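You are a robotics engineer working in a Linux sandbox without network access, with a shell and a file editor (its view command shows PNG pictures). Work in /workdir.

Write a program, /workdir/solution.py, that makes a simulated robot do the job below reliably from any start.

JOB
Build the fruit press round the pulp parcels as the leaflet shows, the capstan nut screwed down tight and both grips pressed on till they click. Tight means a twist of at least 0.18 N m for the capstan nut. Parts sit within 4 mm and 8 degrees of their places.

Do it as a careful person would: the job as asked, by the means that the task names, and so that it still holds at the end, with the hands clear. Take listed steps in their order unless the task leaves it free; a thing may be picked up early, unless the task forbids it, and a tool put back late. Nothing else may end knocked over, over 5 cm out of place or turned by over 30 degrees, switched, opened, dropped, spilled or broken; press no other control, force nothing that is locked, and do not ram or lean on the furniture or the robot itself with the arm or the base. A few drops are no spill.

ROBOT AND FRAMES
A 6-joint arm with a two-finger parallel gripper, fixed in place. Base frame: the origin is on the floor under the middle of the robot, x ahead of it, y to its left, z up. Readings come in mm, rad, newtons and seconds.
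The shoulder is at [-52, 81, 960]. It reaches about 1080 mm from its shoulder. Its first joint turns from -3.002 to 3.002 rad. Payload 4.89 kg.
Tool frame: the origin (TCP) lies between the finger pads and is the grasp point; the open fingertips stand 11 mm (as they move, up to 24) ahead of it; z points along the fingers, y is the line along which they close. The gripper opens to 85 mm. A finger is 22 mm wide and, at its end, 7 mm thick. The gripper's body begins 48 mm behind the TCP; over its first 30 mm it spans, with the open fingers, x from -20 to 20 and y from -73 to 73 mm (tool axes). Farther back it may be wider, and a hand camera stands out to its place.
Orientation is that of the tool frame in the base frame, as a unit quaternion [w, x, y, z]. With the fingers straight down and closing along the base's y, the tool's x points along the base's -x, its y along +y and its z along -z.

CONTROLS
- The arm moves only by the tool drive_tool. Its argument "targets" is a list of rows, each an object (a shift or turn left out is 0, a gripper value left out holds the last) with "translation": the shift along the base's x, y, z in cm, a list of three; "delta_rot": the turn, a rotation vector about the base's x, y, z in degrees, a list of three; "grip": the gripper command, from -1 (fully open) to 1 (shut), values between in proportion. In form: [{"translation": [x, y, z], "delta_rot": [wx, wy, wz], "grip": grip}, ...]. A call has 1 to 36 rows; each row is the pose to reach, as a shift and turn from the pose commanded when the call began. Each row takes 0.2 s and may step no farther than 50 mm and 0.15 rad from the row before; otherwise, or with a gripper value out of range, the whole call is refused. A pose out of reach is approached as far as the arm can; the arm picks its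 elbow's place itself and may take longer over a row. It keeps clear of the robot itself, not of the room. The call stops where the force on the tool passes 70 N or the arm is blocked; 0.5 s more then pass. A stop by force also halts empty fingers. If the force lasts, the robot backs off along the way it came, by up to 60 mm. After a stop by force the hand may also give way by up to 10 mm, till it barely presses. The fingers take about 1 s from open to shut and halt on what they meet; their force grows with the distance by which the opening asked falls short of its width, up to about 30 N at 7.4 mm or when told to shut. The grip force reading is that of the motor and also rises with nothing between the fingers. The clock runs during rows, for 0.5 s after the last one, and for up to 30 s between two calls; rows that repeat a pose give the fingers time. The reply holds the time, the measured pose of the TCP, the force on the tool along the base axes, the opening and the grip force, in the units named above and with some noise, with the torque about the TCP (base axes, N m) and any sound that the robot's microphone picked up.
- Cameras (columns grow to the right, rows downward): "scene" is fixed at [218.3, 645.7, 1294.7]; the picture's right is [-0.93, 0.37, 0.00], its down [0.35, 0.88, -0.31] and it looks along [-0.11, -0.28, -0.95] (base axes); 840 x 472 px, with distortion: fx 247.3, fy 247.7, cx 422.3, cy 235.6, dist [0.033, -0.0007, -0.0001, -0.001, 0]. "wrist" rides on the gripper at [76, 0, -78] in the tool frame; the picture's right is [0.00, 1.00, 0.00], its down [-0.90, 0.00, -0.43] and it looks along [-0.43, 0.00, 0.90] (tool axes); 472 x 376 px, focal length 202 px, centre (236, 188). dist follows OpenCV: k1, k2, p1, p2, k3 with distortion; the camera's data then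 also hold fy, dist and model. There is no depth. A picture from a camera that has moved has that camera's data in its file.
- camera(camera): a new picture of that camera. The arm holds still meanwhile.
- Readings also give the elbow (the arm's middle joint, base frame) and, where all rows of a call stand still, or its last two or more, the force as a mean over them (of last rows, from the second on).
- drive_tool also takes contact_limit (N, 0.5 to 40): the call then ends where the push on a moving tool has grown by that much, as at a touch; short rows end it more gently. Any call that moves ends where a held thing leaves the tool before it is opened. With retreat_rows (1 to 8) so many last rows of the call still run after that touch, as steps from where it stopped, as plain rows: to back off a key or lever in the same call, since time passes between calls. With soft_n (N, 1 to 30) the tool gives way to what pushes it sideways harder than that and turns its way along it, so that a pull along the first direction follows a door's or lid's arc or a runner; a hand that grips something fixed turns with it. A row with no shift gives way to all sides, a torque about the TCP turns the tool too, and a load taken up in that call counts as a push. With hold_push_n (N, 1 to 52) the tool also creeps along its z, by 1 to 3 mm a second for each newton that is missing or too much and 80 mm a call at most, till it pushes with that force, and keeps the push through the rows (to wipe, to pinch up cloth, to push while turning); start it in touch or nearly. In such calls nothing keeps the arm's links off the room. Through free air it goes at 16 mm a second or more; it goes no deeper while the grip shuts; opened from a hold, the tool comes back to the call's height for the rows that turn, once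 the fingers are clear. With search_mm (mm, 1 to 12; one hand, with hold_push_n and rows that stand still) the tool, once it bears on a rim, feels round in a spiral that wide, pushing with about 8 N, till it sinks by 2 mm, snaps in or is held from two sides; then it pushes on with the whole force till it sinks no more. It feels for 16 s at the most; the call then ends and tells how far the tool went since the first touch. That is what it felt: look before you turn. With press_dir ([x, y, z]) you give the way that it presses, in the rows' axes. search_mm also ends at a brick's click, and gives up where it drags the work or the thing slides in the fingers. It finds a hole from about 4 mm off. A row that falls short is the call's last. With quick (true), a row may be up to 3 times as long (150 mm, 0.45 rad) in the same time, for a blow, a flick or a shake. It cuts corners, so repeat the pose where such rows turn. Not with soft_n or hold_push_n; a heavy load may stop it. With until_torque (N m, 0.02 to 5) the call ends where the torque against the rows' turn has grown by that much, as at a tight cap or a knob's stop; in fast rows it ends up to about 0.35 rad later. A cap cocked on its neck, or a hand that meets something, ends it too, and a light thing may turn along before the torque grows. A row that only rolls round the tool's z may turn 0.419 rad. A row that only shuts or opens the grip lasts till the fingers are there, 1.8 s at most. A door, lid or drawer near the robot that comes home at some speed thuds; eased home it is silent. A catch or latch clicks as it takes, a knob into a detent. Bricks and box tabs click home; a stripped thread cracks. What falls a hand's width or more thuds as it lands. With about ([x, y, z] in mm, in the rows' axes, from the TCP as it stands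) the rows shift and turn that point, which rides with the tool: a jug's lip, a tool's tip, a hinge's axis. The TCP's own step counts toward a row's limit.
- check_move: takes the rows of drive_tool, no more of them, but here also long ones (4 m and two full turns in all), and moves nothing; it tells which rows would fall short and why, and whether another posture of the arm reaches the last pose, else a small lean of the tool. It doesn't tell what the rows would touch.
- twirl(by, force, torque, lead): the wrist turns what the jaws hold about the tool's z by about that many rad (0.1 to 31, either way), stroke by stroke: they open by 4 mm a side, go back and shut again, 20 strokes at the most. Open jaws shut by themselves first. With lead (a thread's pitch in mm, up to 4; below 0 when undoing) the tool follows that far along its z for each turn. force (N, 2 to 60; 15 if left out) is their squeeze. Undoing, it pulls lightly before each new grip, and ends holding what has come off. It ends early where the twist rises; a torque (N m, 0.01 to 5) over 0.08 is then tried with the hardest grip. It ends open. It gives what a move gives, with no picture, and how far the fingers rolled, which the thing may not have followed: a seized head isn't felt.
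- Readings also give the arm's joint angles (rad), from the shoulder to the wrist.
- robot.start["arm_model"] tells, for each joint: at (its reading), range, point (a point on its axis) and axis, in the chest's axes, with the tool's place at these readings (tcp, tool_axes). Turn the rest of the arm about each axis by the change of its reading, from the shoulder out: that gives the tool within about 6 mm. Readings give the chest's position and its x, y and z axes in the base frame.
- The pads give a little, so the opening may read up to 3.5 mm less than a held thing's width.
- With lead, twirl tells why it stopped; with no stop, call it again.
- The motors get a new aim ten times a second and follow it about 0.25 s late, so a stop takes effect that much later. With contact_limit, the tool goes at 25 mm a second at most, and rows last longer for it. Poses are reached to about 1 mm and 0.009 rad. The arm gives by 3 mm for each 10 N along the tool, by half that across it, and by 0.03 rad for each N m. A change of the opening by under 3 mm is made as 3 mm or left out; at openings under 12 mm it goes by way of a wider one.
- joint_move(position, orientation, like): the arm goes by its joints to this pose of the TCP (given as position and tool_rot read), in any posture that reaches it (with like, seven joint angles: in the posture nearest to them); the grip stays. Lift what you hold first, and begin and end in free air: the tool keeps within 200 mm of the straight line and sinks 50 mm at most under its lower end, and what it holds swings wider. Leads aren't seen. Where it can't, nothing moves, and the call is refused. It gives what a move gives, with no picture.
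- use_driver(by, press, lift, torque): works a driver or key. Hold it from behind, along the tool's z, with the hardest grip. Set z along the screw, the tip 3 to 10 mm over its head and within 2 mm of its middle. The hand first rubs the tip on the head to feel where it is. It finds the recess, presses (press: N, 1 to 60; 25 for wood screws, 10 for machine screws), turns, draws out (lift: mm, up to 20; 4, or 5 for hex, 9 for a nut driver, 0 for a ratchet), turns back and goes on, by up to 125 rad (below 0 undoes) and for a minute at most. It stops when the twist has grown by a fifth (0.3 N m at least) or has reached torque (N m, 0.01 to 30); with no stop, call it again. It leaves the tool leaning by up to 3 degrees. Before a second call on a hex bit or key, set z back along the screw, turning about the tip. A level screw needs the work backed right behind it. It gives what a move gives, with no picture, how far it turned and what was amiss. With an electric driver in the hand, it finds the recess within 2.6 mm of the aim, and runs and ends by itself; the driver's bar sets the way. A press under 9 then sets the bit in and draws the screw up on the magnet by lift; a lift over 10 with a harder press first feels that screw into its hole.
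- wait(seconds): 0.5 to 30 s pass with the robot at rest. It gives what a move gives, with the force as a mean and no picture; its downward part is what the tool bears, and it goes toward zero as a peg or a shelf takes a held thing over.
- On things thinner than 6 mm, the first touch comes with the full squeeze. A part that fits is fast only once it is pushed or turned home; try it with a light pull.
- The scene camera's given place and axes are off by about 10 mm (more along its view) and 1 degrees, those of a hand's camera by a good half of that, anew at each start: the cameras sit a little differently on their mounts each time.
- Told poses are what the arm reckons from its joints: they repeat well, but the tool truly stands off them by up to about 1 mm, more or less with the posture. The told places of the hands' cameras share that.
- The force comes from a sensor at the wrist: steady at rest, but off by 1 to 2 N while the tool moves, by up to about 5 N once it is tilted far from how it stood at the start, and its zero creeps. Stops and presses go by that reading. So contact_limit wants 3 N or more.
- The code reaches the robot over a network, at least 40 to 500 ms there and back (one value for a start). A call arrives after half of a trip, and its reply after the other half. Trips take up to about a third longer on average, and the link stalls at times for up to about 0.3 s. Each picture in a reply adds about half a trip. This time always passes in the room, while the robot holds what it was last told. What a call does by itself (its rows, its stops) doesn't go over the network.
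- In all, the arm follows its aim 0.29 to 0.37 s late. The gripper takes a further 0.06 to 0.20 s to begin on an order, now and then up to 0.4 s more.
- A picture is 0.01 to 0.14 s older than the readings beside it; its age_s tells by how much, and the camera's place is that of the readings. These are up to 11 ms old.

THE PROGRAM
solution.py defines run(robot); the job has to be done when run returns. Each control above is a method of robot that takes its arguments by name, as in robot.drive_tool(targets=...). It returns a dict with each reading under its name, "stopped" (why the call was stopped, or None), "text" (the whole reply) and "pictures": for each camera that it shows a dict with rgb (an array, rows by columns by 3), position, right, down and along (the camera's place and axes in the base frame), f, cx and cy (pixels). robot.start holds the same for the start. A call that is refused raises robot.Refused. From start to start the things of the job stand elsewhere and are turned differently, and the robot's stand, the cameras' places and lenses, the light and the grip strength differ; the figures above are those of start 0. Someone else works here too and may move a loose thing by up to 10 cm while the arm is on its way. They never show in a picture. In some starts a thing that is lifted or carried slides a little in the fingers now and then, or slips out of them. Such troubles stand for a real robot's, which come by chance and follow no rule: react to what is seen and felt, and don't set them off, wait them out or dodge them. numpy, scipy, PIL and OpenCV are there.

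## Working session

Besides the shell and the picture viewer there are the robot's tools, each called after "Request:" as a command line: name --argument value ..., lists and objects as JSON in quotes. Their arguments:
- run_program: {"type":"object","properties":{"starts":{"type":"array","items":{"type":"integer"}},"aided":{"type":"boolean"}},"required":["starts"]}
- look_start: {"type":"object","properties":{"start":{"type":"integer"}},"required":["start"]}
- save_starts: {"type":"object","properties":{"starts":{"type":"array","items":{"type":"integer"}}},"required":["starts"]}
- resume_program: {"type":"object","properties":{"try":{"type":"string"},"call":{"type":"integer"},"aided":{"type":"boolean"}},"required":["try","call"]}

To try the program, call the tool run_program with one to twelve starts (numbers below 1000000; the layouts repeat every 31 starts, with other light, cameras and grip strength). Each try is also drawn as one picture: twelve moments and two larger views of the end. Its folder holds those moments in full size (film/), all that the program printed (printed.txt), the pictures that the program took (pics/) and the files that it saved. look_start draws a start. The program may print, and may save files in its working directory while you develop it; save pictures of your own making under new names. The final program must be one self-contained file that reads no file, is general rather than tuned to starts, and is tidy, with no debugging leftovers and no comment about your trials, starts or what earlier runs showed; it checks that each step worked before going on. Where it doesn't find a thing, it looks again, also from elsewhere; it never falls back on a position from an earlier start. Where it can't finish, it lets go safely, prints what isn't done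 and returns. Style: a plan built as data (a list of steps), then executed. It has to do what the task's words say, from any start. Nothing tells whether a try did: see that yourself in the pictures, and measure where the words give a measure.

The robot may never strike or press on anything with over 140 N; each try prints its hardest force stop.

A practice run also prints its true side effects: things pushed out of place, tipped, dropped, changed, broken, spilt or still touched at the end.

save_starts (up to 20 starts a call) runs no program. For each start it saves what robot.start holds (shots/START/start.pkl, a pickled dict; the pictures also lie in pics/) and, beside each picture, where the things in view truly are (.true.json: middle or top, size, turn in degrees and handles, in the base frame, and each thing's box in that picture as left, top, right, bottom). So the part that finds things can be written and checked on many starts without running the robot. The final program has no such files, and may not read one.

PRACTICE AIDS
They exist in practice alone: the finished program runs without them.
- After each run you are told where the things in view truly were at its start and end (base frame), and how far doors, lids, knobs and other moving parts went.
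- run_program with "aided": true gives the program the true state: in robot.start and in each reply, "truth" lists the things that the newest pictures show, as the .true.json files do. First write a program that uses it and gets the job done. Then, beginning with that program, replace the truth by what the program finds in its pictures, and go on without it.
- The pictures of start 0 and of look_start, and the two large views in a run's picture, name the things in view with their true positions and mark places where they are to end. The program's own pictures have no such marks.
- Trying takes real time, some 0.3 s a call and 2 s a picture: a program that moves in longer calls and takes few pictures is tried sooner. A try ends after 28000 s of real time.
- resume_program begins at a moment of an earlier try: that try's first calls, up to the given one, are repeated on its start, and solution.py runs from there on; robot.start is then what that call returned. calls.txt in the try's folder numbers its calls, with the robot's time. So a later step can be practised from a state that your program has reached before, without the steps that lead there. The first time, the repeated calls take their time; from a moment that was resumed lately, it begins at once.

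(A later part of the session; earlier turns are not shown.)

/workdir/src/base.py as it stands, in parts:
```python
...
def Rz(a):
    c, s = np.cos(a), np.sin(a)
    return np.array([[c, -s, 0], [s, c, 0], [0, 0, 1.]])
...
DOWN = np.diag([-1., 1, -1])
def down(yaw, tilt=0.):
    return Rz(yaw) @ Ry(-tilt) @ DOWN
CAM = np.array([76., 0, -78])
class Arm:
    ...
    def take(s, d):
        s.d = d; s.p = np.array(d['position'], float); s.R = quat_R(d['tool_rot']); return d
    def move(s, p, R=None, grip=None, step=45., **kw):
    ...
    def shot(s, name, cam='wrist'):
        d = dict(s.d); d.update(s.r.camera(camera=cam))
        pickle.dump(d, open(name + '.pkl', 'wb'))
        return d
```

Request:
run_program --starts '[9]' --aided true

```text
start 9: the program ran to its end; ended at 5 s after 7 calls; force stops 0; side effects: none; picture: runs/005_start9/film.png
truly, at the start (base frame, mm): fruit press pan middle [624.0, 45.0, 846.0], turned -178.0 degrees; drain disc middle [563.0, 380.0, 758.0], turned -90.0 degrees; pulp parcel middle [463.0, 71.0, 769.0], turned 89.0 degrees; basket half middle [637.0, 545.0, 782.0], turned -23.0 degrees; locking staple middle [572.0, -306.0, 769.0], turned -128.0 degrees; pressing board middle [500.0, -161.0, 757.0], turned 3.0 degrees; pressing block middle [747.0, -138.0, 752.0], turned 172.0 degrees; pulp parcel middle [728.0, 254.0, 769.0], turned 24.0 degrees; basket half middle [728.0, 387.0, 782.0], turned -179.0 degrees; locking staple middle [547.0, -337.0, 769.0], turned -128.0 degrees; pressing board middle [606.0, -174.0, 757.0], turned -94.0 degrees; pressing block middle [783.0, 48.0, 752.0], turned -176.0 degrees; pressure plate middle [841.0, -264.0, 749.0], turned -5.0 degrees; capstan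 nut middle [693.0, -295.0, 754.0], turned 72.0 degrees; wooden grip middle [457.0, -283.0, 752.0], turned 23.0 degrees; wooden grip middle [842.0, -180.0, 752.0], turned 32.0 degrees
truly, at the end (base frame, mm): fruit press pan middle [624.0, 45.0, 846.0], turned -178.0 degrees; drain disc middle [563.0, 380.0, 758.0], turned -90.0 degrees; pulp parcel middle [463.0, 71.0, 769.0], turned 89.0 degrees; basket half middle [637.0, 545.0, 782.0], turned -23.0 degrees; locking staple middle [572.0, -306.0, 769.0], turned -128.0 degrees; pressing board middle [500.0, -161.0, 757.0], turned 3.0 degrees; pressing block middle [747.0, -138.0, 752.0], turned 172.0 degrees; pulp parcel middle [728.0, 254.0, 769.0], turned 24.0 degrees; basket half middle [728.0, 387.0, 782.0], turned -179.0 degrees; locking staple middle [547.0, -337.0, 769.0], turned -128.0 degrees; pressing board middle [606.0, -174.0, 757.0], turned -94.0 degrees; pressing block middle [783.0, 48.0, 752.0], turned -176.0 degrees; pressure plate middle [841.0, -264.0, 749.0], turned -5.0 degrees; capstan nut middle [693.0, -295.0, 754.0], turned 72.0 degrees; wooden grip middle [457.0, -283.0, 752.0], turned 23.0 degrees; wooden grip middle [842.0, -180.0, 752.0], turned 32.0 degrees
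dict_keys(['stopped', 'text', 'taken', 'truth', 'pictures']) taken
```

```bash
cd /workdir; ls runs/005_start9 runs/005_start9/*/; cat runs/005_start9/calls.txt; python3 -c "
import pickle,cv2,numpy as np
ims=[pickle.load(open(f'runs/005_start9/a{i}.pkl','rb'))['pictures']['wrist']['rgb'][...,::-1] for i in range(3)]
cv2.imwrite('v/t.png',np.hstack(ims))"
```

```text
runs/005_start9:
a0.pkl
a1.pkl
a2.pkl
calls.txt
film
film.png
pics
printed.txt
solution.py

runs/005_start9/film/:
00_0s.png
01_0s.png
02_0s.png
03_5s.png
04_5s.png
05_5s.png
06_5s.png
07_5s.png
08_5s.png
09_5s.png
10_5s.png
11_5s.png

runs/005_start9/pics/:
000_scene.json
000_scene.png
000_wrist.json
000_wrist.png
002_wrist.json
002_wrist.png
003_wrist.json
003_wrist.png
005_wrist.json
005_wrist.png
008_wrist.json
008_wrist.png
1 1.7 s drive_tool
2 1.8 s camera
3 1.9 s camera
4 3.7 s drive_tool
5 3.8 s camera
6 5.1 s drive_tool
7 5.2 s camera
```

View /workdir/v/t.png

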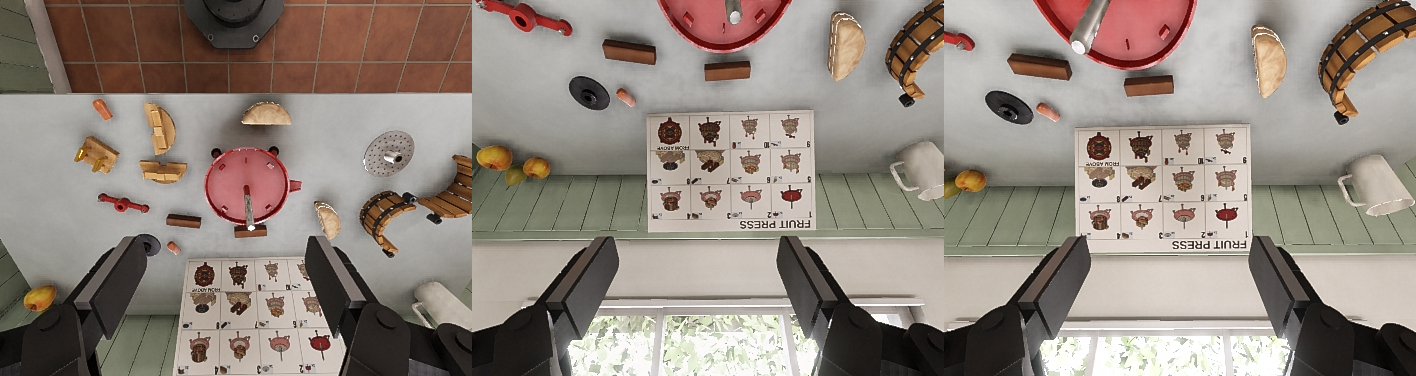

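```bash
cd /workdir; cat > v/u.py <<'E'
import pickle,cv2,numpy as np
def L(f,c='wrist'): return pickle.load(open(f,'rb'))['pictures'][c]
def ray(P,u,v):
    d=np.array(P['along'])+np.array(P['right'])*(u-P['cx'])/P['f']+np.array(P['down'])*(v-P['cy'])/P['f']; return d/np.linalg.norm(d)
def tri(obs):
    A=np.zeros((3,3));b=np.zeros(3)
    for P,u,v in obs:
        d=ray(P,u,v);M=np.eye(3)-np.outer(d,d);A+=M;b+=M@P['position']
    return np.linalg.solve(A,b)
def onz(P,u,v,z):
    d=ray(P,u,v);return P['position']+d*(z-P['position'][2])/d[2]
def proj(P,X):
    X=np.asarray(X,float)-P['position'];z=X@P['along']
    return np.stack([P['cx']+P['f']*(X@P['right'])/z,P['cy']+P['f']*(X@P['down'])/z],-1)
E
cd v; python3 -c "
from u import *
A=L('../runs/005_start9/a1.pkl');B=L('../runs/005_start9/a2.pkl')
for a,b in zip([(175,114),(342,110),(344,231),(176,232)],[(131,127),(306,124),(307,252),(134,253)]): print(tri([(A,*a),(B,*b)]))
print(onz(A,175,114,740),onz(A,342,110,740))
"
```

```text
[ 891.55298499 -155.75662716  748.21394183]
[877.72511935 265.50629536 752.42695171]
[1019.17674683  264.13389869 1017.01139942]
[1055.12489017 -155.62573828 1009.07407285]
[ 900.03504629 -158.6913299   740.        ] [888.25572326 273.74365431 740.        ]
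```

```bash
cd /workdir; cat > src/x1.py <<'E'
def run(robot):
    a = Arm(robot)
    R=down(0,.637)
    a.move([700,50,1150], R)
    k=0
    for j,s in enumerate([.8,.5,.22]):
        for y in ([210,110,0,-105] if j%2==0 else [-105,0,110,210]):
            c=np.array([896-y*.028,y,740])+s*np.array([147,0,273])+140*np.array([-.88,0,.47])
            a.move(c-R@CAM,R); a.shot('l%d'%k); k+=1
    a.move(a.p+[-50,0,250],R)
E
cat src/base.py src/x1.py > solution.py
```

```text
(no output)
```

Request:
run_program --starts '[9]'

```text
start 9: the program ran to its end; ended at 24 s after 26 calls; force stops 0; side effects: none; picture: runs/006_start9/film.png
truly, at the start (base frame, mm): fruit press pan middle [624.0, 45.0, 846.0], turned -178.0 degrees; drain disc middle [563.0, 380.0, 758.0], turned -90.0 degrees; pulp parcel middle [463.0, 71.0, 769.0], turned 89.0 degrees; basket half middle [637.0, 545.0, 782.0], turned -23.0 degrees; locking staple middle [572.0, -306.0, 769.0], turned -128.0 degrees; pressing board middle [500.0, -161.0, 757.0], turned 3.0 degrees; pressing block middle [747.0, -138.0, 752.0], turned 172.0 degrees; pulp parcel middle [728.0, 254.0, 769.0], turned 24.0 degrees; basket half middle [728.0, 387.0, 782.0], turned -179.0 degrees; locking staple middle [547.0, -337.0, 769.0], turned -128.0 degrees; pressing board middle [606.0, -174.0, 757.0], turned -94.0 degrees; pressing block middle [783.0, 48.0, 752.0], turned -176.0 degrees; pressure plate middle [841.0, -264.0, 749.0], turned -5.0 degrees; capstan nut middle [693.0, -295.0, 754.0], turned 72.0 degrees; wooden grip middle [457.0, -283.0, 752.0], turned 23.0 degrees; wooden grip middle [842.0, -180.0, 752.0], turned 32.0 degrees
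truly, at the end (base frame, mm): fruit press pan middle [624.0, 45.0, 846.0], turned -178.0 degrees; drain disc middle [563.0, 380.0, 758.0], turned -90.0 degrees; pulp parcel middle [463.0, 71.0, 769.0], turned 89.0 degrees; basket half middle [637.0, 545.0, 782.0], turned -23.0 degrees; locking staple middle [572.0, -306.0, 769.0], turned -128.0 degrees; pressing board middle [500.0, -161.0, 757.0], turned 3.0 degrees; pressing block middle [747.0, -138.0, 752.0], turned 172.0 degrees; pulp parcel middle [728.0, 254.0, 769.0], turned 24.0 degrees; basket half middle [728.0, 387.0, 782.0], turned -179.0 degrees; locking staple middle [547.0, -337.0, 769.0], turned -128.0 degrees; pressing board middle [606.0, -174.0, 757.0], turned -94.0 degrees; pressing block middle [783.0, 48.0, 752.0], turned -176.0 degrees; pressure plate middle [841.0, -264.0, 749.0], turned -5.0 degrees; capstan nut middle [693.0, -295.0, 754.0], turned 72.0 degrees; wooden grip middle [457.0, -283.0, 752.0], turned 23.0 degrees; wooden grip middle [842.0, -180.0, 752.0], turned 32.0 degrees
```

```bash
cd /workdir/v; python3 -c "
from u import *
ims=[]
for k in [0,1,2,3,7,6,5,4,8,9,10,11]:
    im=L(f'../runs/006_start9/l{k}.pkl')['rgb'][::-1,::-1,::-1]
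    ims.append(cv2.resize(im[108:268,146:326],None,fx=2.6,fy=2.6,interpolation=cv2.INTER_CUBIC))
cv2.imwrite('t.png',np.vstack([np.hstack(ims[j:j+4]) for j in (0,4,8)]))
"
```

```text
(no output)
```

View /workdir/v/t.png

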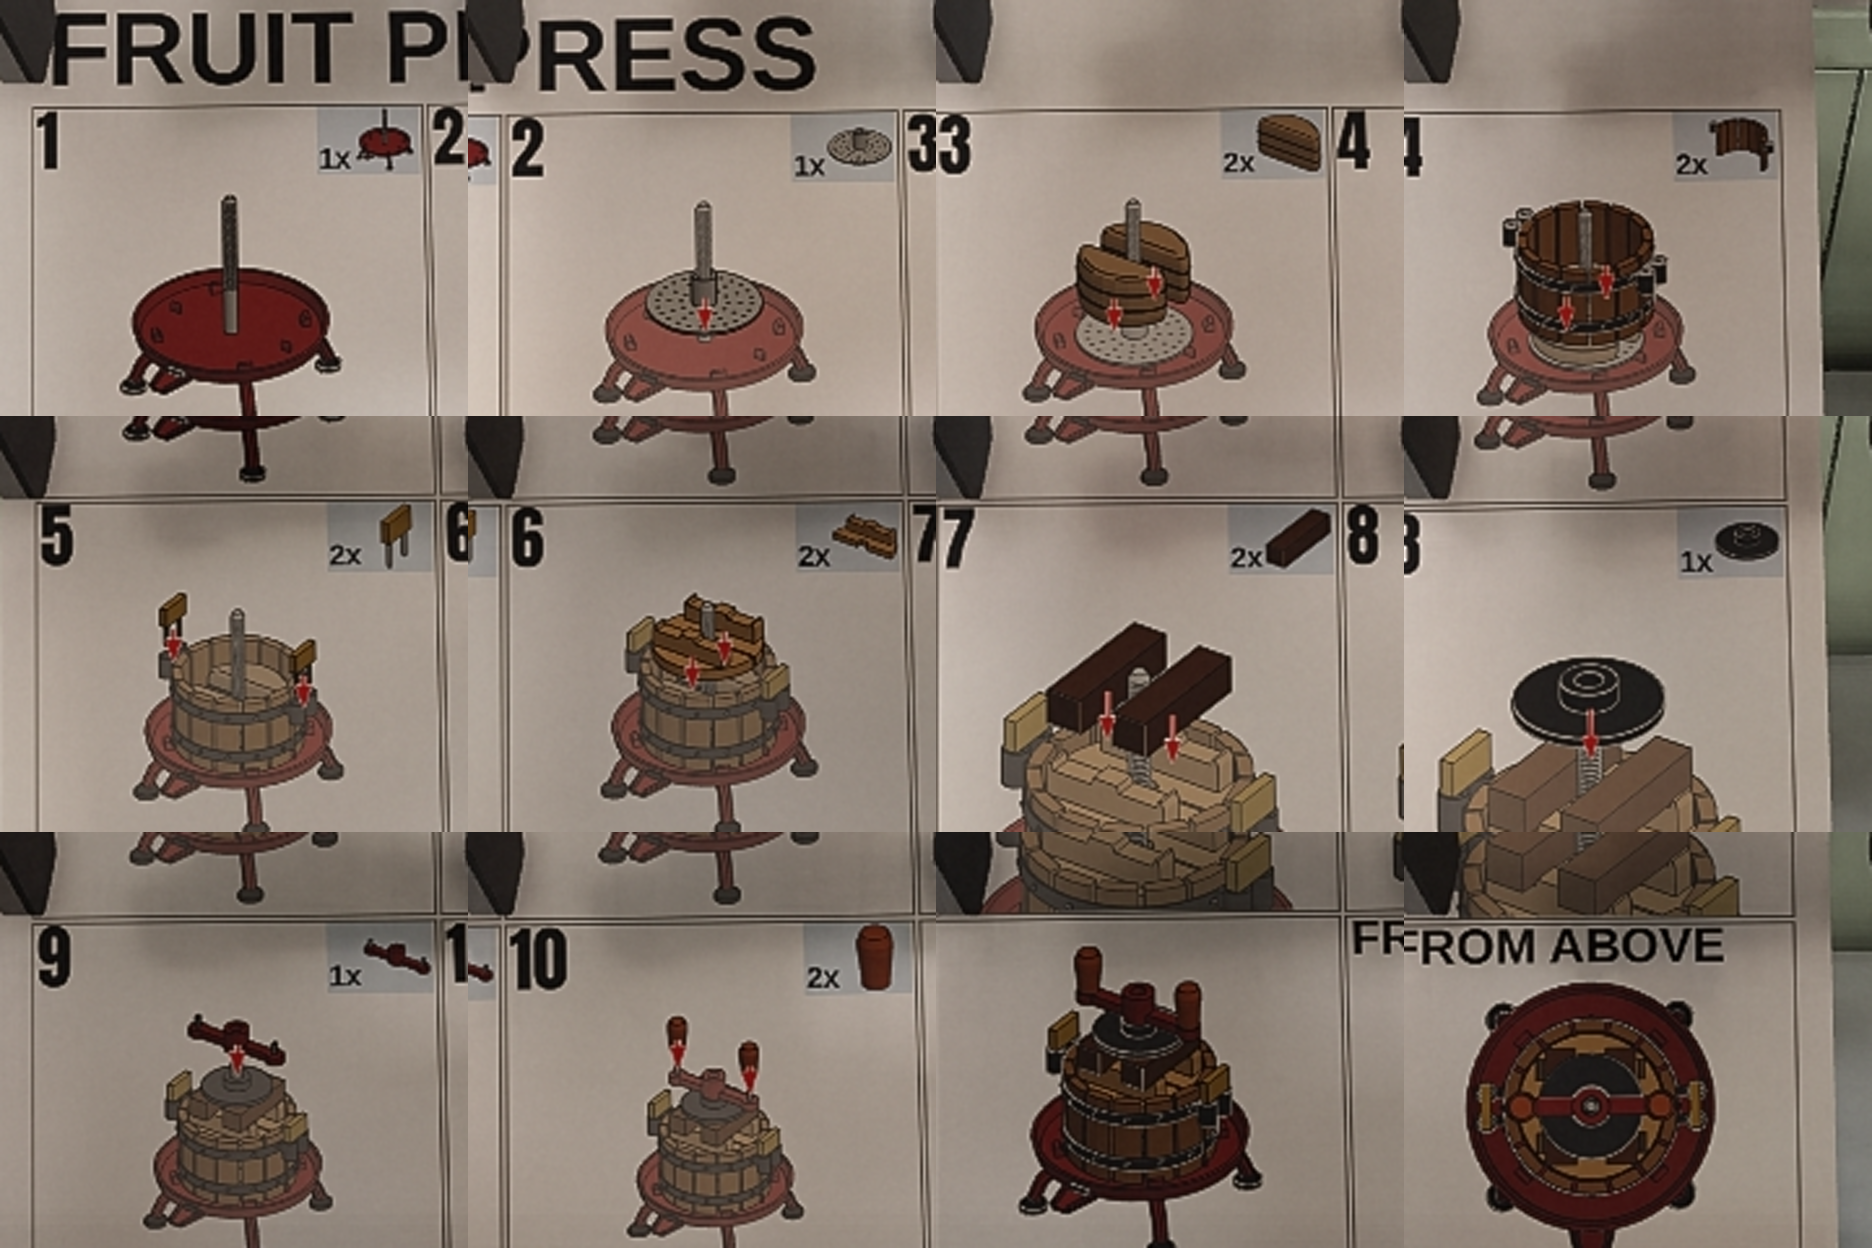

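```bash
cd /workdir
cat >> src/base.py <<'E'

def wrap(a): return (a + np.pi) % (2 * np.pi) - np.pi
def j1(p):
    return np.arctan2(p[1], p[0] - 60) - np.arcsin(138 / np.hypot(p[0] - 60, p[1]))
def yaw_of(R, p):
    q = Rot.from_matrix(R @ DOWN.T).as_quat()
    y = 2 * np.arctan2(q[2], q[3])
    return j1(p) + wrap(y - j1(p))
def go(a, p, R, grip=None):
    p = np.array(p, float)
    y0, y1 = yaw_of(a.R, a.p), yaw_of(R, p)
    s0, s1 = (Rot.from_matrix(Rz(-y) @ M @ DOWN.T).as_rotvec() for y, M in ((y0, a.R), (y1, R)))
    n = int(max(1, np.ceil(np.linalg.norm(p - a.p) / 45), np.ceil((abs(y1 - y0) + np.linalg.norm(s1 - s0)) / .14)))
    p0 = a.p
    path = [(p0 + (p - p0) * t, Rz(y0 + (y1 - y0) * t) @ Rot.from_rotvec(s0 + (s1 - s0) * t).as_matrix() @ DOWN) for t in np.arange(1, n + 1) / n]
    for k in range(0, n, 20):
        rows = [dict(translation=list((q - a.p) / 10), delta_rot=list(Rot.from_matrix(M @ a.R.T).as_rotvec(degrees=True))) for q, M in path[k:k + 20]]
        if grip is not None: rows[0]['grip'] = grip
        d = a.take(a.r.drive_tool(targets=rows))
        if d['stopped']: print('stopped', d['stopped'], a.p); break
    return d
def view(X, az, el, dist):
    R = down(az, np.radians(90 - el - 25.5))
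    e = np.radians(el)
    c = np.array(X) + dist * np.array([-np.cos(e) * np.cos(az), -np.cos(e) * np.sin(az), np.sin(e)])
    return c - R @ CAM, R
E
cat > src/x1.py <<'E'
def run(robot):
    a = Arm(robot)
    T = robot.start['truth']
    plan=[('pan',[624,45,800],[(0,90,290),(0,64,260),(90,64,260),(-90,64,260),(150,64,260),(0,35,290),(-50,35,290)]),
      ('disc',[563,380,758],[(0,90,150),(0,60,150),(10,35,170)]),
      ('half',[637,545,782],[(0,90,190),(67,64,175),(-113,64,175),(-23,50,200),(67,35,210),(157,60,190)]),
      ('half2',[728,387,782],[(0,90,190),(89,64,175),(-91,50,185),(0,35,210)]),
      ('parcel',[728,254,769],[(24,90,165),(24,50,165),(114,50,165),(-66,50,165)]),
      ('block',[747,-138,752],[(0,90,150),(0,50,150)]),
      ('board',[606,-174,757],[(0,90,150),(-4,45,155),(86,45,155),(-94,45,155),(176,55,155)]),
      ('plate',[841,-264,749],[(0,80,150),(0,35,160)]),
      ('grip',[842,-180,752],[(0,80,140),(32,45,145),(-58,45,145),(-148,55,145)]),
      ('nut',[693,-295,754],[(0,90,150),(-18,35,160),(72,50,160),(-108,50,160)]),
      ('staple',[560,-321,769],[(0,90,160),(52,35,170),(-38,35,170),(-128,50,160)]),
      ('grip2',[457,-283,752],[(0,90,140),(23,35,150),(-67,35,150),(-157,40,150)]),
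    ]
    for name,X,vs in plan:
        for k,(az,el,dist) in enumerate(vs):
            p,R=view(X,np.radians(az),el,dist)
            h=1010 if name in('pan','parcel','block','board') or k==0 else 930
            go(a,[a.p[0],a.p[1],max(a.p[2],h)],a.R)
            go(a,[p[0],p[1],max(p[2],h)],R)
            go(a,p,R); a.shot('%s%d'%(name,k))
    go(a,a.p+[0,0,250],a.R)
E
cat src/base.py src/x1.py > solution.py; python3 -c "
exec(open('solution.py').read())
for el,dist in [(90,290),(64,260),(35,290)]: print(view([624,45,800],0,el,dist)[0])
for el,dist in [(90,150),(60,150),(35,160),(45,145),(35,210)]: print(view([0,0,0],0,el,dist)[0])
"
```

```text
[659.01661606  45.         986.87950446]
[586.70127776  45.         956.35263874]
[491.00197774  45.         935.87361283]
[35.01661606  0.         46.87950446]
[ 6.88552683  0.         58.10714981]
[-26.50825651   0.          61.3086761 ]
[-4.85279493  0.         54.37376827]
[-67.46585872   0.          89.98749792]
```

```bash
cd /workdir; sed -i "s/\[(0,80,140),(32,45,145),(-58,45,145),(-148,55,145)\]/[(0,64,140),(32,35,150),(-20,45,145)]/" src/x1.py; cat src/base.py src/x1.py > solution.py
```

```text
(no output)
```

Request:
run_program --starts '[9]' --aided true

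```text
start 9: the program crashed; ended at 102 s after 71 calls; force stops 0; side effects: none; picture: runs/007_start9/film.png
truly, at the start (base frame, mm): fruit press pan middle [624.0, 45.0, 846.0], turned -178.0 degrees; drain disc middle [563.0, 380.0, 758.0], turned -90.0 degrees; pulp parcel middle [463.0, 71.0, 769.0], turned 89.0 degrees; basket half middle [637.0, 545.0, 782.0], turned -23.0 degrees; locking staple middle [572.0, -306.0, 769.0], turned -128.0 degrees; pressing board middle [500.0, -161.0, 757.0], turned 3.0 degrees; pressing block middle [747.0, -138.0, 752.0], turned 172.0 degrees; pulp parcel middle [728.0, 254.0, 769.0], turned 24.0 degrees; basket half middle [728.0, 387.0, 782.0], turned -179.0 degrees; locking staple middle [547.0, -337.0, 769.0], turned -128.0 degrees; pressing board middle [606.0, -174.0, 757.0], turned -94.0 degrees; pressing block middle [783.0, 48.0, 752.0], turned -176.0 degrees; pressure plate middle [841.0, -264.0, 749.0], turned -5.0 degrees; capstan nut middle [693.0, -295.0, 754.0], turned 72.0 degrees; wooden grip middle [457.0, -283.0, 752.0], turned 23.0 degrees; wooden grip middle [842.0, -180.0, 752.0], turned 32.0 degrees
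truly, at the end (base frame, mm): fruit press pan middle [624.0, 45.0, 846.0], turned -178.0 degrees; drain disc middle [563.0, 380.0, 758.0], turned -90.0 degrees; basket half middle [637.0, 545.0, 782.0], turned -23.0 degrees; locking staple middle [572.0, -306.0, 769.0], turned -128.0 degrees; pressing board middle [500.0, -161.0, 757.0], turned 3.0 degrees; pulp parcel middle [728.0, 254.0, 769.0], turned 24.0 degrees; basket half middle [728.0, 387.0, 782.0], turned -179.0 degrees; locking staple middle [547.0, -337.0, 769.0], turned -128.0 degrees; pressing block middle [783.0, 48.0, 752.0], turned -176.0 degrees; wooden grip middle [457.0, -283.0, 752.0], turned 23.0 degrees; enamel jug middle [1050.0, 650.0, 815.0], turned -76.0 degrees
Traceback (most recent call last):
  File "solution.py", line 88, in run
    go(a,[p[0],p[1],max(p[2],h)],R)
    ~~^^^^^^^^^^^^^^^^^^^^^^^^^^^^^
  File "solution.py", line 59, in go
    d = a.take(a.r.drive_tool(targets=rows))
               ~~~~~~~~~~~~~~^^^^^^^^^^^^^^
Refused: row 1 steps farther than a row can; nothing moved
```

```bash
cd /workdir; python3 - <<'E'
s=open('src/base.py').read()
s=s.replace("    for k in range(0, n, 20):\n","    for k in [0]:\n").replace("a.p); break\n","a.p); break\n        if n > 20: return go(a, p, R)\n")
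open('src/base.py','w').write(s)
s=open('src/x1.py').read()
s=s.replace("in plan:","in plan[3:]:")
open('src/x1.py','w').write(s)
E
cat src/base.py src/x1.py > solution.py; mkdir -p d9; cp runs/007_start9/*.pkl d9/; ls d9
```

```text
disc0.pkl
disc1.pkl
disc2.pkl
half0.pkl
half1.pkl
half2.pkl
half3.pkl
half4.pkl
half5.pkl
pan0.pkl
pan1.pkl
pan2.pkl
pan3.pkl
pan4.pkl
pan5.pkl
pan6.pkl
```

Request:
run_program --starts '[9]' --aided true

```text
start 9: the program ran to its end; ended at 209 s after 135 calls; force stops 0; side effects: none; picture: runs/008_start9/film.png
truly, at the start (base frame, mm): fruit press pan middle [624.0, 45.0, 846.0], turned -178.0 degrees; drain disc middle [563.0, 380.0, 758.0], turned -90.0 degrees; pulp parcel middle [463.0, 71.0, 769.0], turned 89.0 degrees; basket half middle [637.0, 545.0, 782.0], turned -23.0 degrees; locking staple middle [572.0, -306.0, 769.0], turned -128.0 degrees; pressing board middle [500.0, -161.0, 757.0], turned 3.0 degrees; pressing block middle [747.0, -138.0, 752.0], turned 172.0 degrees; pulp parcel middle [728.0, 254.0, 769.0], turned 24.0 degrees; basket half middle [728.0, 387.0, 782.0], turned -179.0 degrees; locking staple middle [547.0, -337.0, 769.0], turned -128.0 degrees; pressing board middle [606.0, -174.0, 757.0], turned -94.0 degrees; pressing block middle [783.0, 48.0, 752.0], turned -176.0 degrees; pressure plate middle [841.0, -264.0, 749.0], turned -5.0 degrees; capstan nut middle [693.0, -295.0, 754.0], turned 72.0 degrees; wooden grip middle [457.0, -283.0, 752.0], turned 23.0 degrees; wooden grip middle [842.0, -180.0, 752.0], turned 32.0 degrees
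truly, at the end (base frame, mm): fruit press pan middle [624.0, 45.0, 846.0], turned -178.0 degrees; drain disc middle [563.0, 380.0, 758.0], turned -90.0 degrees; pulp parcel middle [463.0, 71.0, 769.0], turned 89.0 degrees; basket half middle [637.0, 545.0, 782.0], turned -23.0 degrees; locking staple middle [572.0, -306.0, 769.0], turned -128.0 degrees; pressing board middle [500.0, -161.0, 757.0], turned 3.0 degrees; pressing block middle [747.0, -138.0, 752.0], turned 172.0 degrees; pulp parcel middle [728.0, 254.0, 769.0], turned 24.0 degrees; basket half middle [783.0, 330.0, 782.0], turned -178.0 degrees; locking staple middle [547.0, -337.0, 769.0], turned -128.0 degrees; pressing board middle [606.0, -174.0, 757.0], turned -94.0 degrees; pressing block middle [783.0, 48.0, 752.0], turned -176.0 degrees; pressure plate middle [841.0, -264.0, 749.0], turned -5.0 degrees; capstan nut middle [693.0, -295.0, 754.0], turned 72.0 degrees; wooden grip middle [457.0, -283.0, 752.0], turned 23.0 degrees; wooden grip middle [842.0, -180.0, 752.0], turned 32.0 degrees
```

```bash
cd /workdir; cp runs/008_start9/*.pkl d9/; ls d9 | tr '\n' ' '; cd v; cat >> u.py <<'E'
def sheet(ims,n,out='/workdir/v/t.png'):
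    ims=list(ims)
    while len(ims)%n: ims.append(np.zeros_like(ims[0]))
    cv2.imwrite(out,np.vstack([np.hstack(ims[j:j+n]) for j in range(0,len(ims),n)]))
def crop(P,c=(236,188),w=160,h=130,s=3):
    M=np.array([[s,0,-(c[0]-w/2)*s+(s-1)/2],[0,s,-(c[1]-h/2)*s+(s-1)/2]],float)
    return cv2.warpAffine(np.ascontiguousarray(P['rgb'][...,::-1]),M,(int(w*s),int(h*s)),flags=cv2.INTER_CUBIC)
E
python3 -c "
from u import *
sheet([crop(L(f'../d9/{n}.pkl'),w=220,h=200,s=2.5) for n in ['pan0','pan1','pan5','half0','half1','half2','half3','half4','half5']],3)"
```

```text
block0.pkl block1.pkl board0.pkl board1.pkl board2.pkl board3.pkl board4.pkl disc0.pkl disc1.pkl disc2.pkl grip0.pkl grip1.pkl grip2.pkl grip20.pkl grip21.pkl grip22.pkl grip23.pkl half0.pkl half1.pkl half2.pkl half20.pkl half21.pkl half22.pkl half23.pkl half3.pkl half4.pkl half5.pkl nut0.pkl nut1.pkl nut2.pkl nut3.pkl pan0.pkl pan1.pkl pan2.pkl pan3.pkl pan4.pkl pan5.pkl pan6.pkl parcel0.pkl parcel1.pkl parcel2.pkl parcel3.pkl plate0.pkl plate1.pkl staple0.pkl staple1.pkl staple2.pkl staple3.pkl 
```

View /workdir/v/t.png

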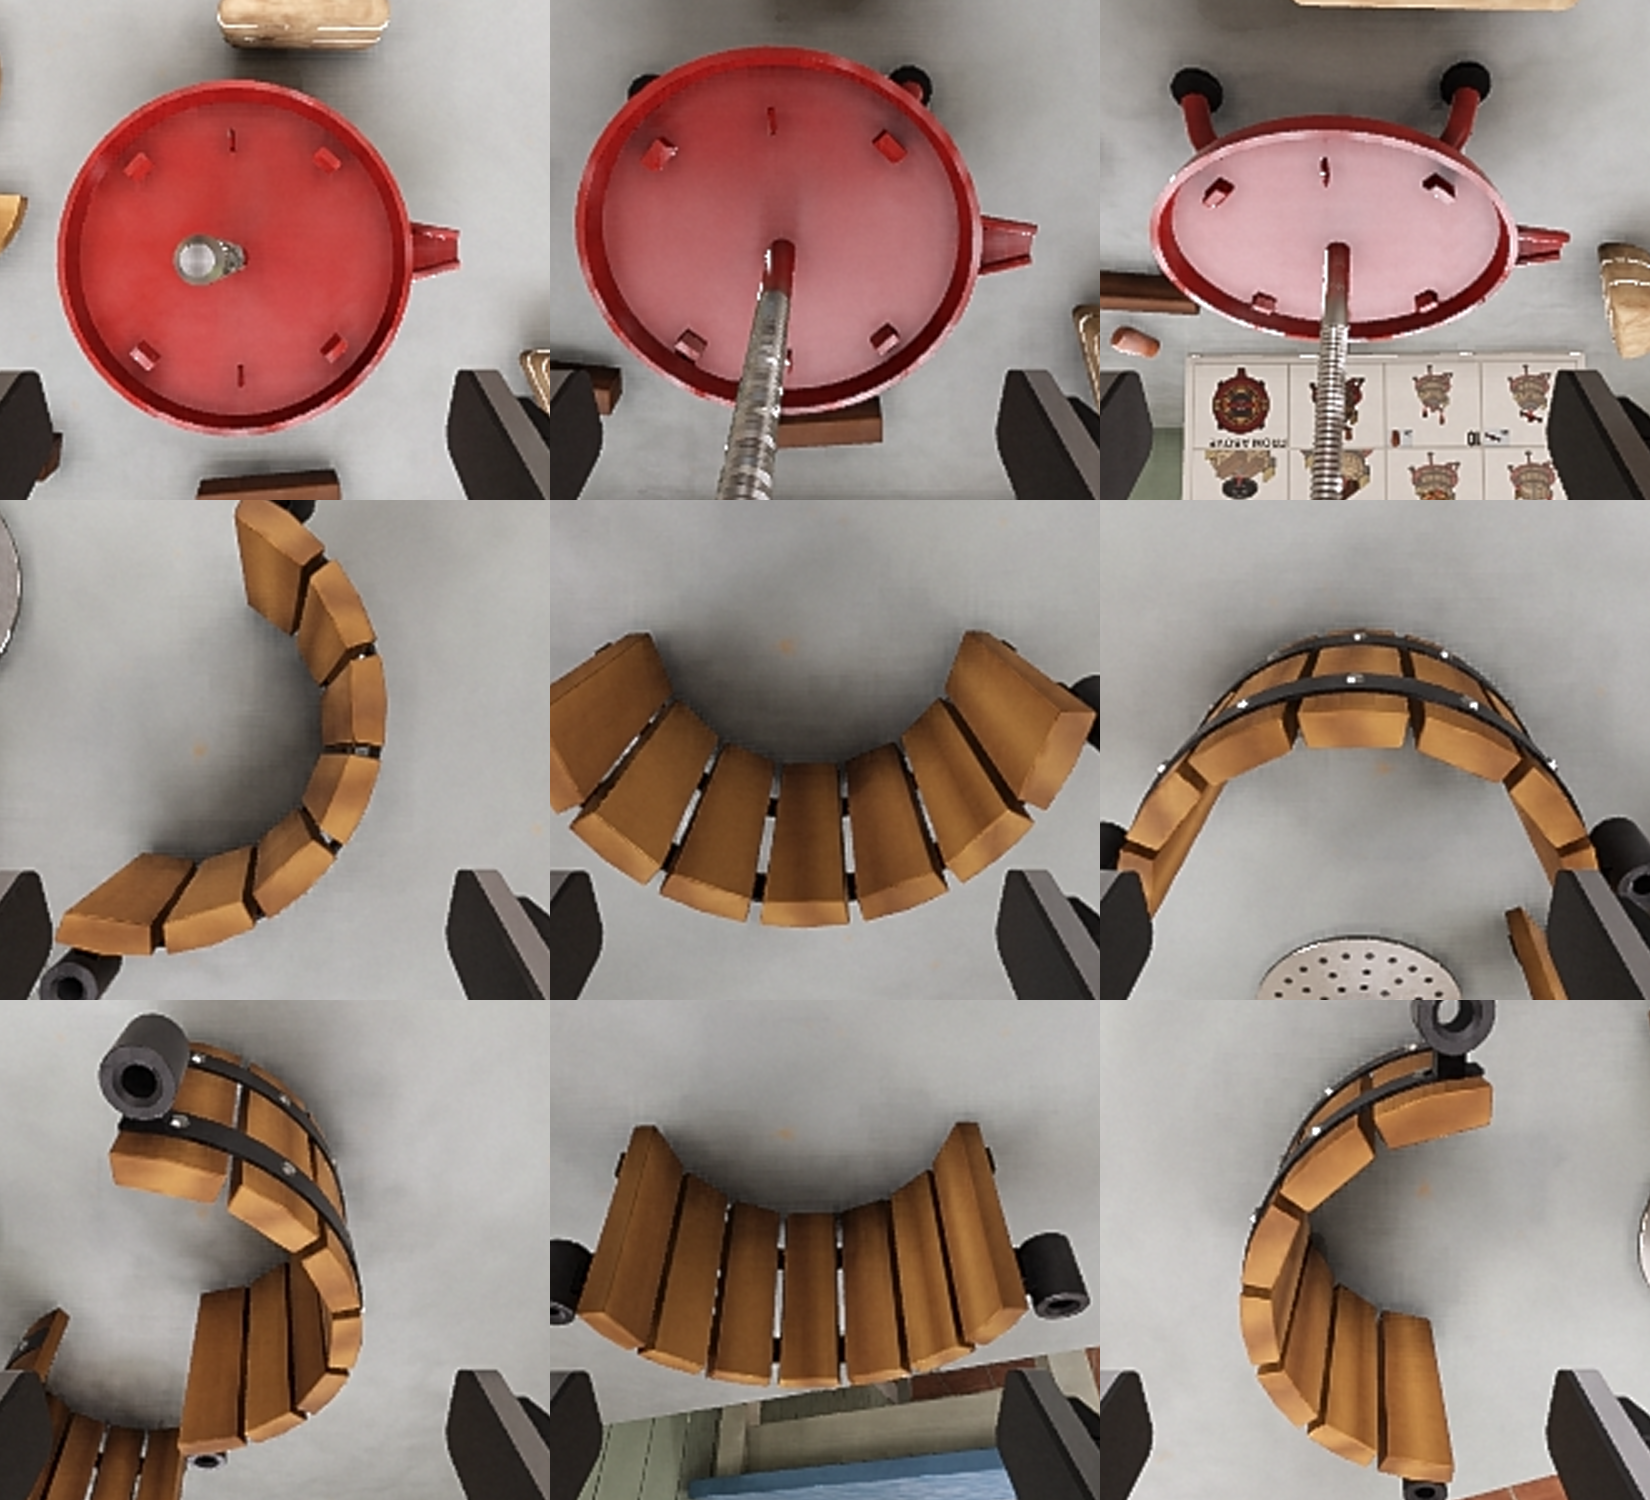

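```bash
cd /workdir/v; python3 -c "
from u import *
sheet([crop(L(f'../d9/{n}.pkl'),w=190,h=150,s=2.4) for n in ['disc0','disc2','plate0','plate1','parcel0','parcel1','parcel2','parcel3','board0','board1','board2','board3']],4)
sheet([crop(L(f'../d9/{n}.pkl'),w=190,h=130,s=2.4) for n in ['nut0','nut1','nut2','block1']]+[crop(L(f'../d9/{n}.pkl'),w=114,h=78,s=4) for n in ['staple0','staple1','staple2','staple3','grip20','grip21','grip22','grip23']],4,'t2.png')"
```

```text
(no output)
```

View /workdir/v/t.png

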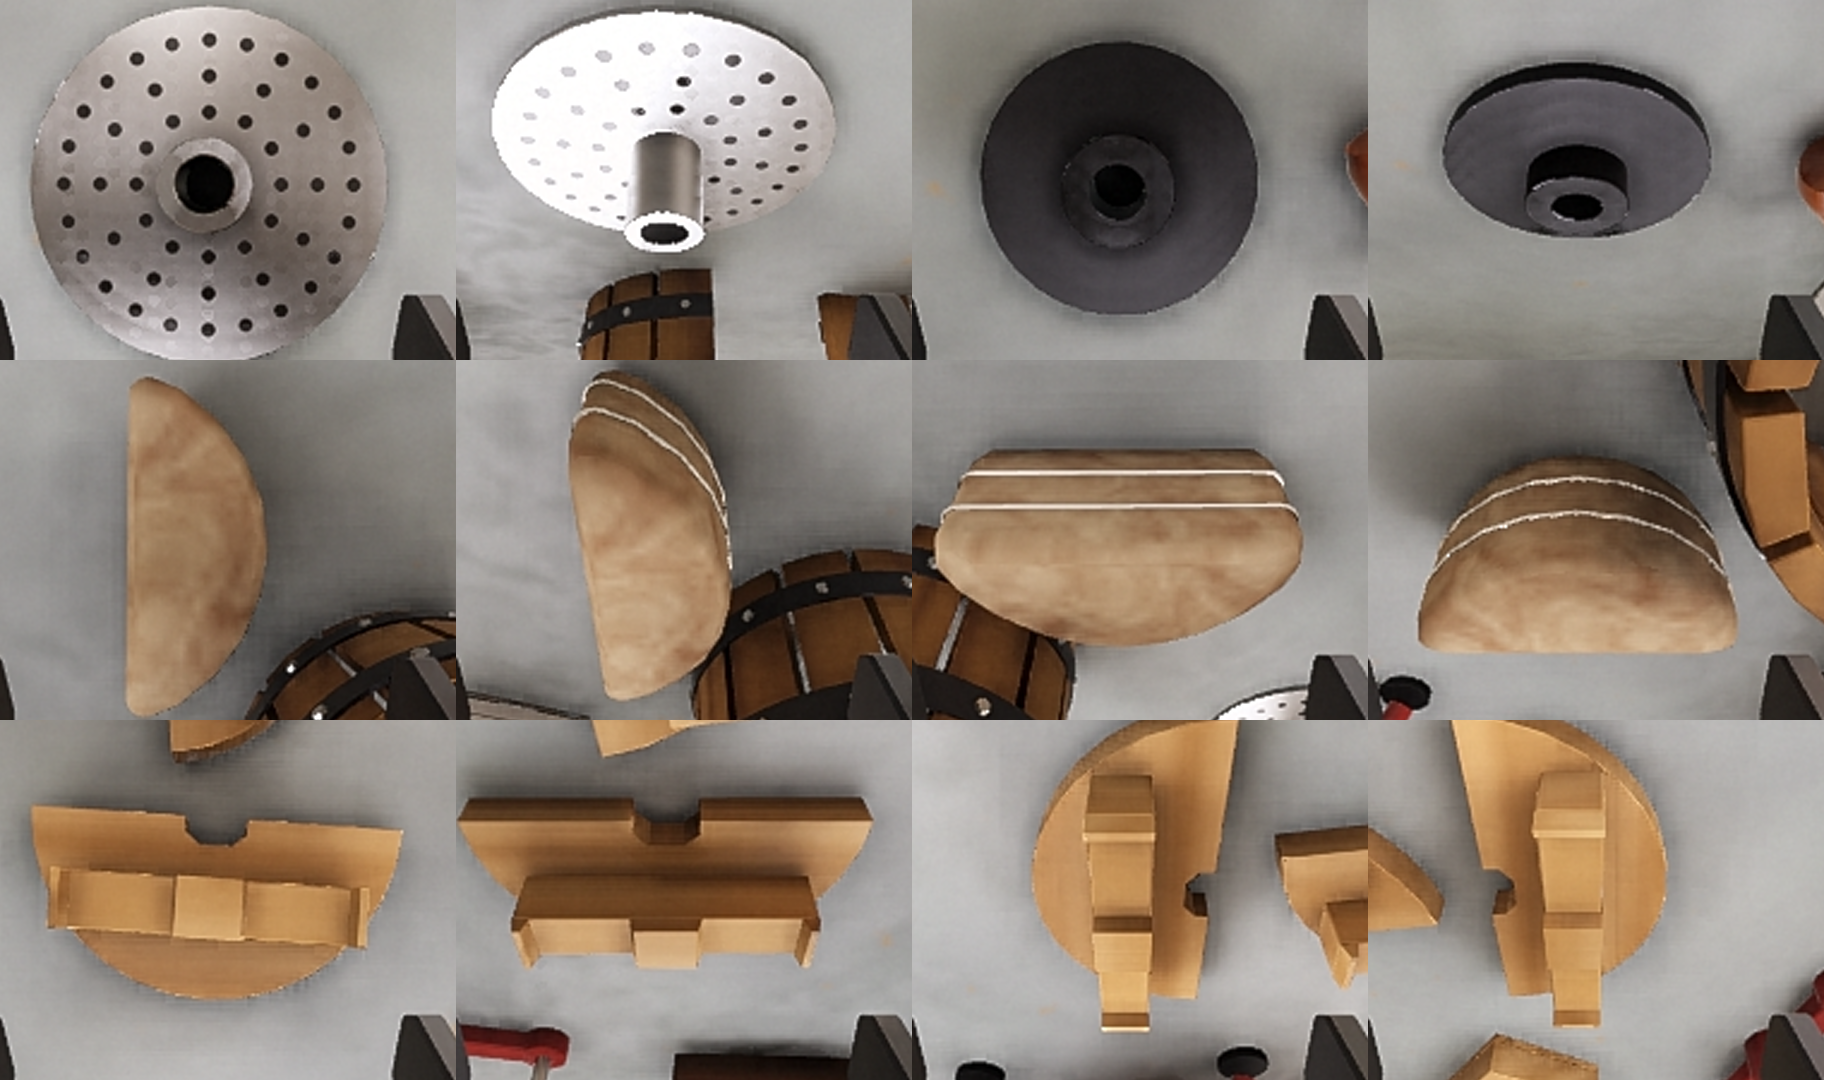

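View /workdir/v/t2.png

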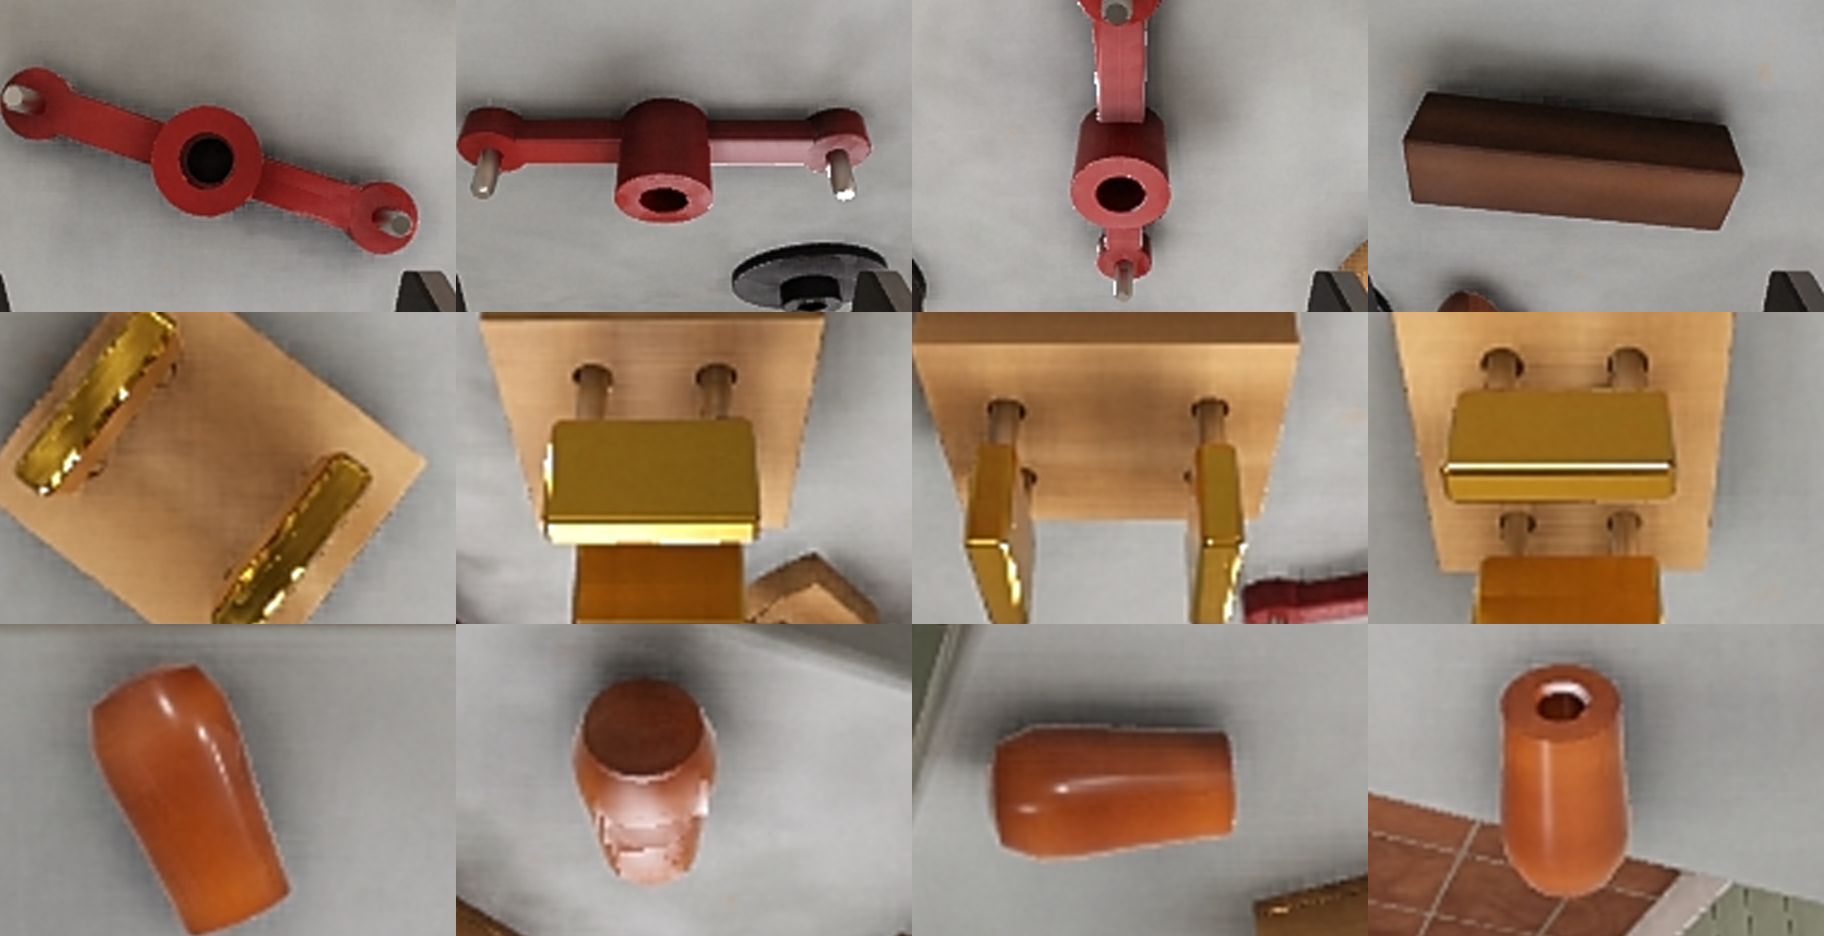

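```bash
cd /workdir
cat > src/x1.py <<'E'
def run(robot):
    a = Arm(robot)
    S=robot.start['pictures']['scene']; c=S['position']; al=S['along']; print(c,al)
    h=al[:2]/np.linalg.norm(al[:2]); az=np.arctan2(h[1],h[0])
    p=np.array([*(c[:2]+h*300),c[2]-125])
    go(a,p,down(az-np.pi/2)); a.shot('gs0','scene')
    go(a,p,down(az-np.pi)); a.shot('gs1','scene');a.shot('gw85')
    for g in (-.5,0,.2,.4,.6,.8,1):
        d=a.take(robot.drive_tool(targets=[dict(grip=g)])); print(g,d['opening'],d['grasp_force'],d['clock'])
        a.shot('gw%d'%round(d['opening']))
        if g in (0,.4,.8): a.shot('gs_%d'%round(d['opening']),'scene')
    go(a,p,down(az-np.pi/2)); a.shot('gs2','scene')
    go(a,p,down(az)); a.shot('gs3','scene')
E
cat src/base.py src/x1.py > solution.py
```

```text
(no output)
```

Request:
run_program --starts '[16]' --aided true

```text
start 16: the program ran to its end; ended at 22 s after 26 calls; force stops 0; side effects: none; picture: runs/009_start16/film.png
truly, at the start (base frame, mm): fruit press pan middle [700.0, 150.0, 846.0], turned -90.0 degrees; drain disc middle [541.0, 391.0, 758.0], turned 37.0 degrees; pulp parcel middle [805.0, 336.0, 769.0], turned -172.0 degrees; basket half middle [530.0, 613.0, 782.0], turned -88.0 degrees; locking staple middle [561.0, -141.0, 769.0], turned -83.0 degrees; pressing board middle [762.0, -23.0, 757.0], turned -92.0 degrees; pressing block middle [887.0, 88.0, 752.0], turned 148.0 degrees; pulp parcel middle [829.0, 525.0, 769.0], turned -75.0 degrees; basket half middle [686.0, 505.0, 782.0], turned 97.0 degrees; locking staple middle [565.0, -181.0, 769.0], turned -83.0 degrees; pressing board middle [794.0, -238.0, 757.0], turned -174.0 degrees; pressing block middle [653.0, -107.0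, 752.0], turned 138.0 degrees; pressure plate middle [666.0, -318.0, 749.0], turned 77.0 degrees; capstan nut middle [855.0, -41.0, 754.0], turned 102.0 degrees; wooden grip middle [542.0, -338.0, 752.0], turned 156.0 degrees; wooden grip middle [647.0, 6.0, 752.0], turned -159.0 degrees
truly, at the end (base frame, mm): fruit press pan middle [700.0, 150.0, 846.0], turned -90.0 degrees; drain disc middle [541.0, 391.0, 758.0], turned 37.0 degrees; pulp parcel middle [805.0, 336.0, 769.0], turned -172.0 degrees; basket half middle [530.0, 613.0, 782.0], turned -88.0 degrees; locking staple middle [561.0, -141.0, 769.0], turned -83.0 degrees; pressing board middle [762.0, -23.0, 757.0], turned -92.0 degrees; pressing block middle [887.0, 88.0, 752.0], turned 148.0 degrees; pulp parcel middle [829.0, 525.0, 769.0], turned -75.0 degrees; basket half middle [686.0, 505.0, 782.0], turned 97.0 degrees; locking staple middle [565.0, -181.0, 769.0], turned -83.0 degrees; pressing board middle [794.0, -238.0, 757.0], turned -174.0 degrees; pressing block middle [653.0, -107.0, 752.0], turned 138.0 degrees; pressure plate middle [666.0, -318.0, 749.0], turned 77.0 degrees; capstan nut middle [855.0, -41.0, 754.0], turned 102.0 degrees; wooden grip middle [542.0, -338.0, 752.0], turned 156.0 degrees; wooden grip middle [647.0, 6.0, 752.0], turned -159.0 degrees
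[ 406.5 -639.8 1300. ] [ 0.4301  0.6766 -0.5977]
-0.5 64.5 0.0 7.6
0 42.5 0.1 9.0
0.2 34.5 0.1 10.3
0.4 25.2 0.1 11.5
0.6 17.2 0.1 12.9
0.8 8.5 0.0 14.1
1 0.0 22.5 15.4
```

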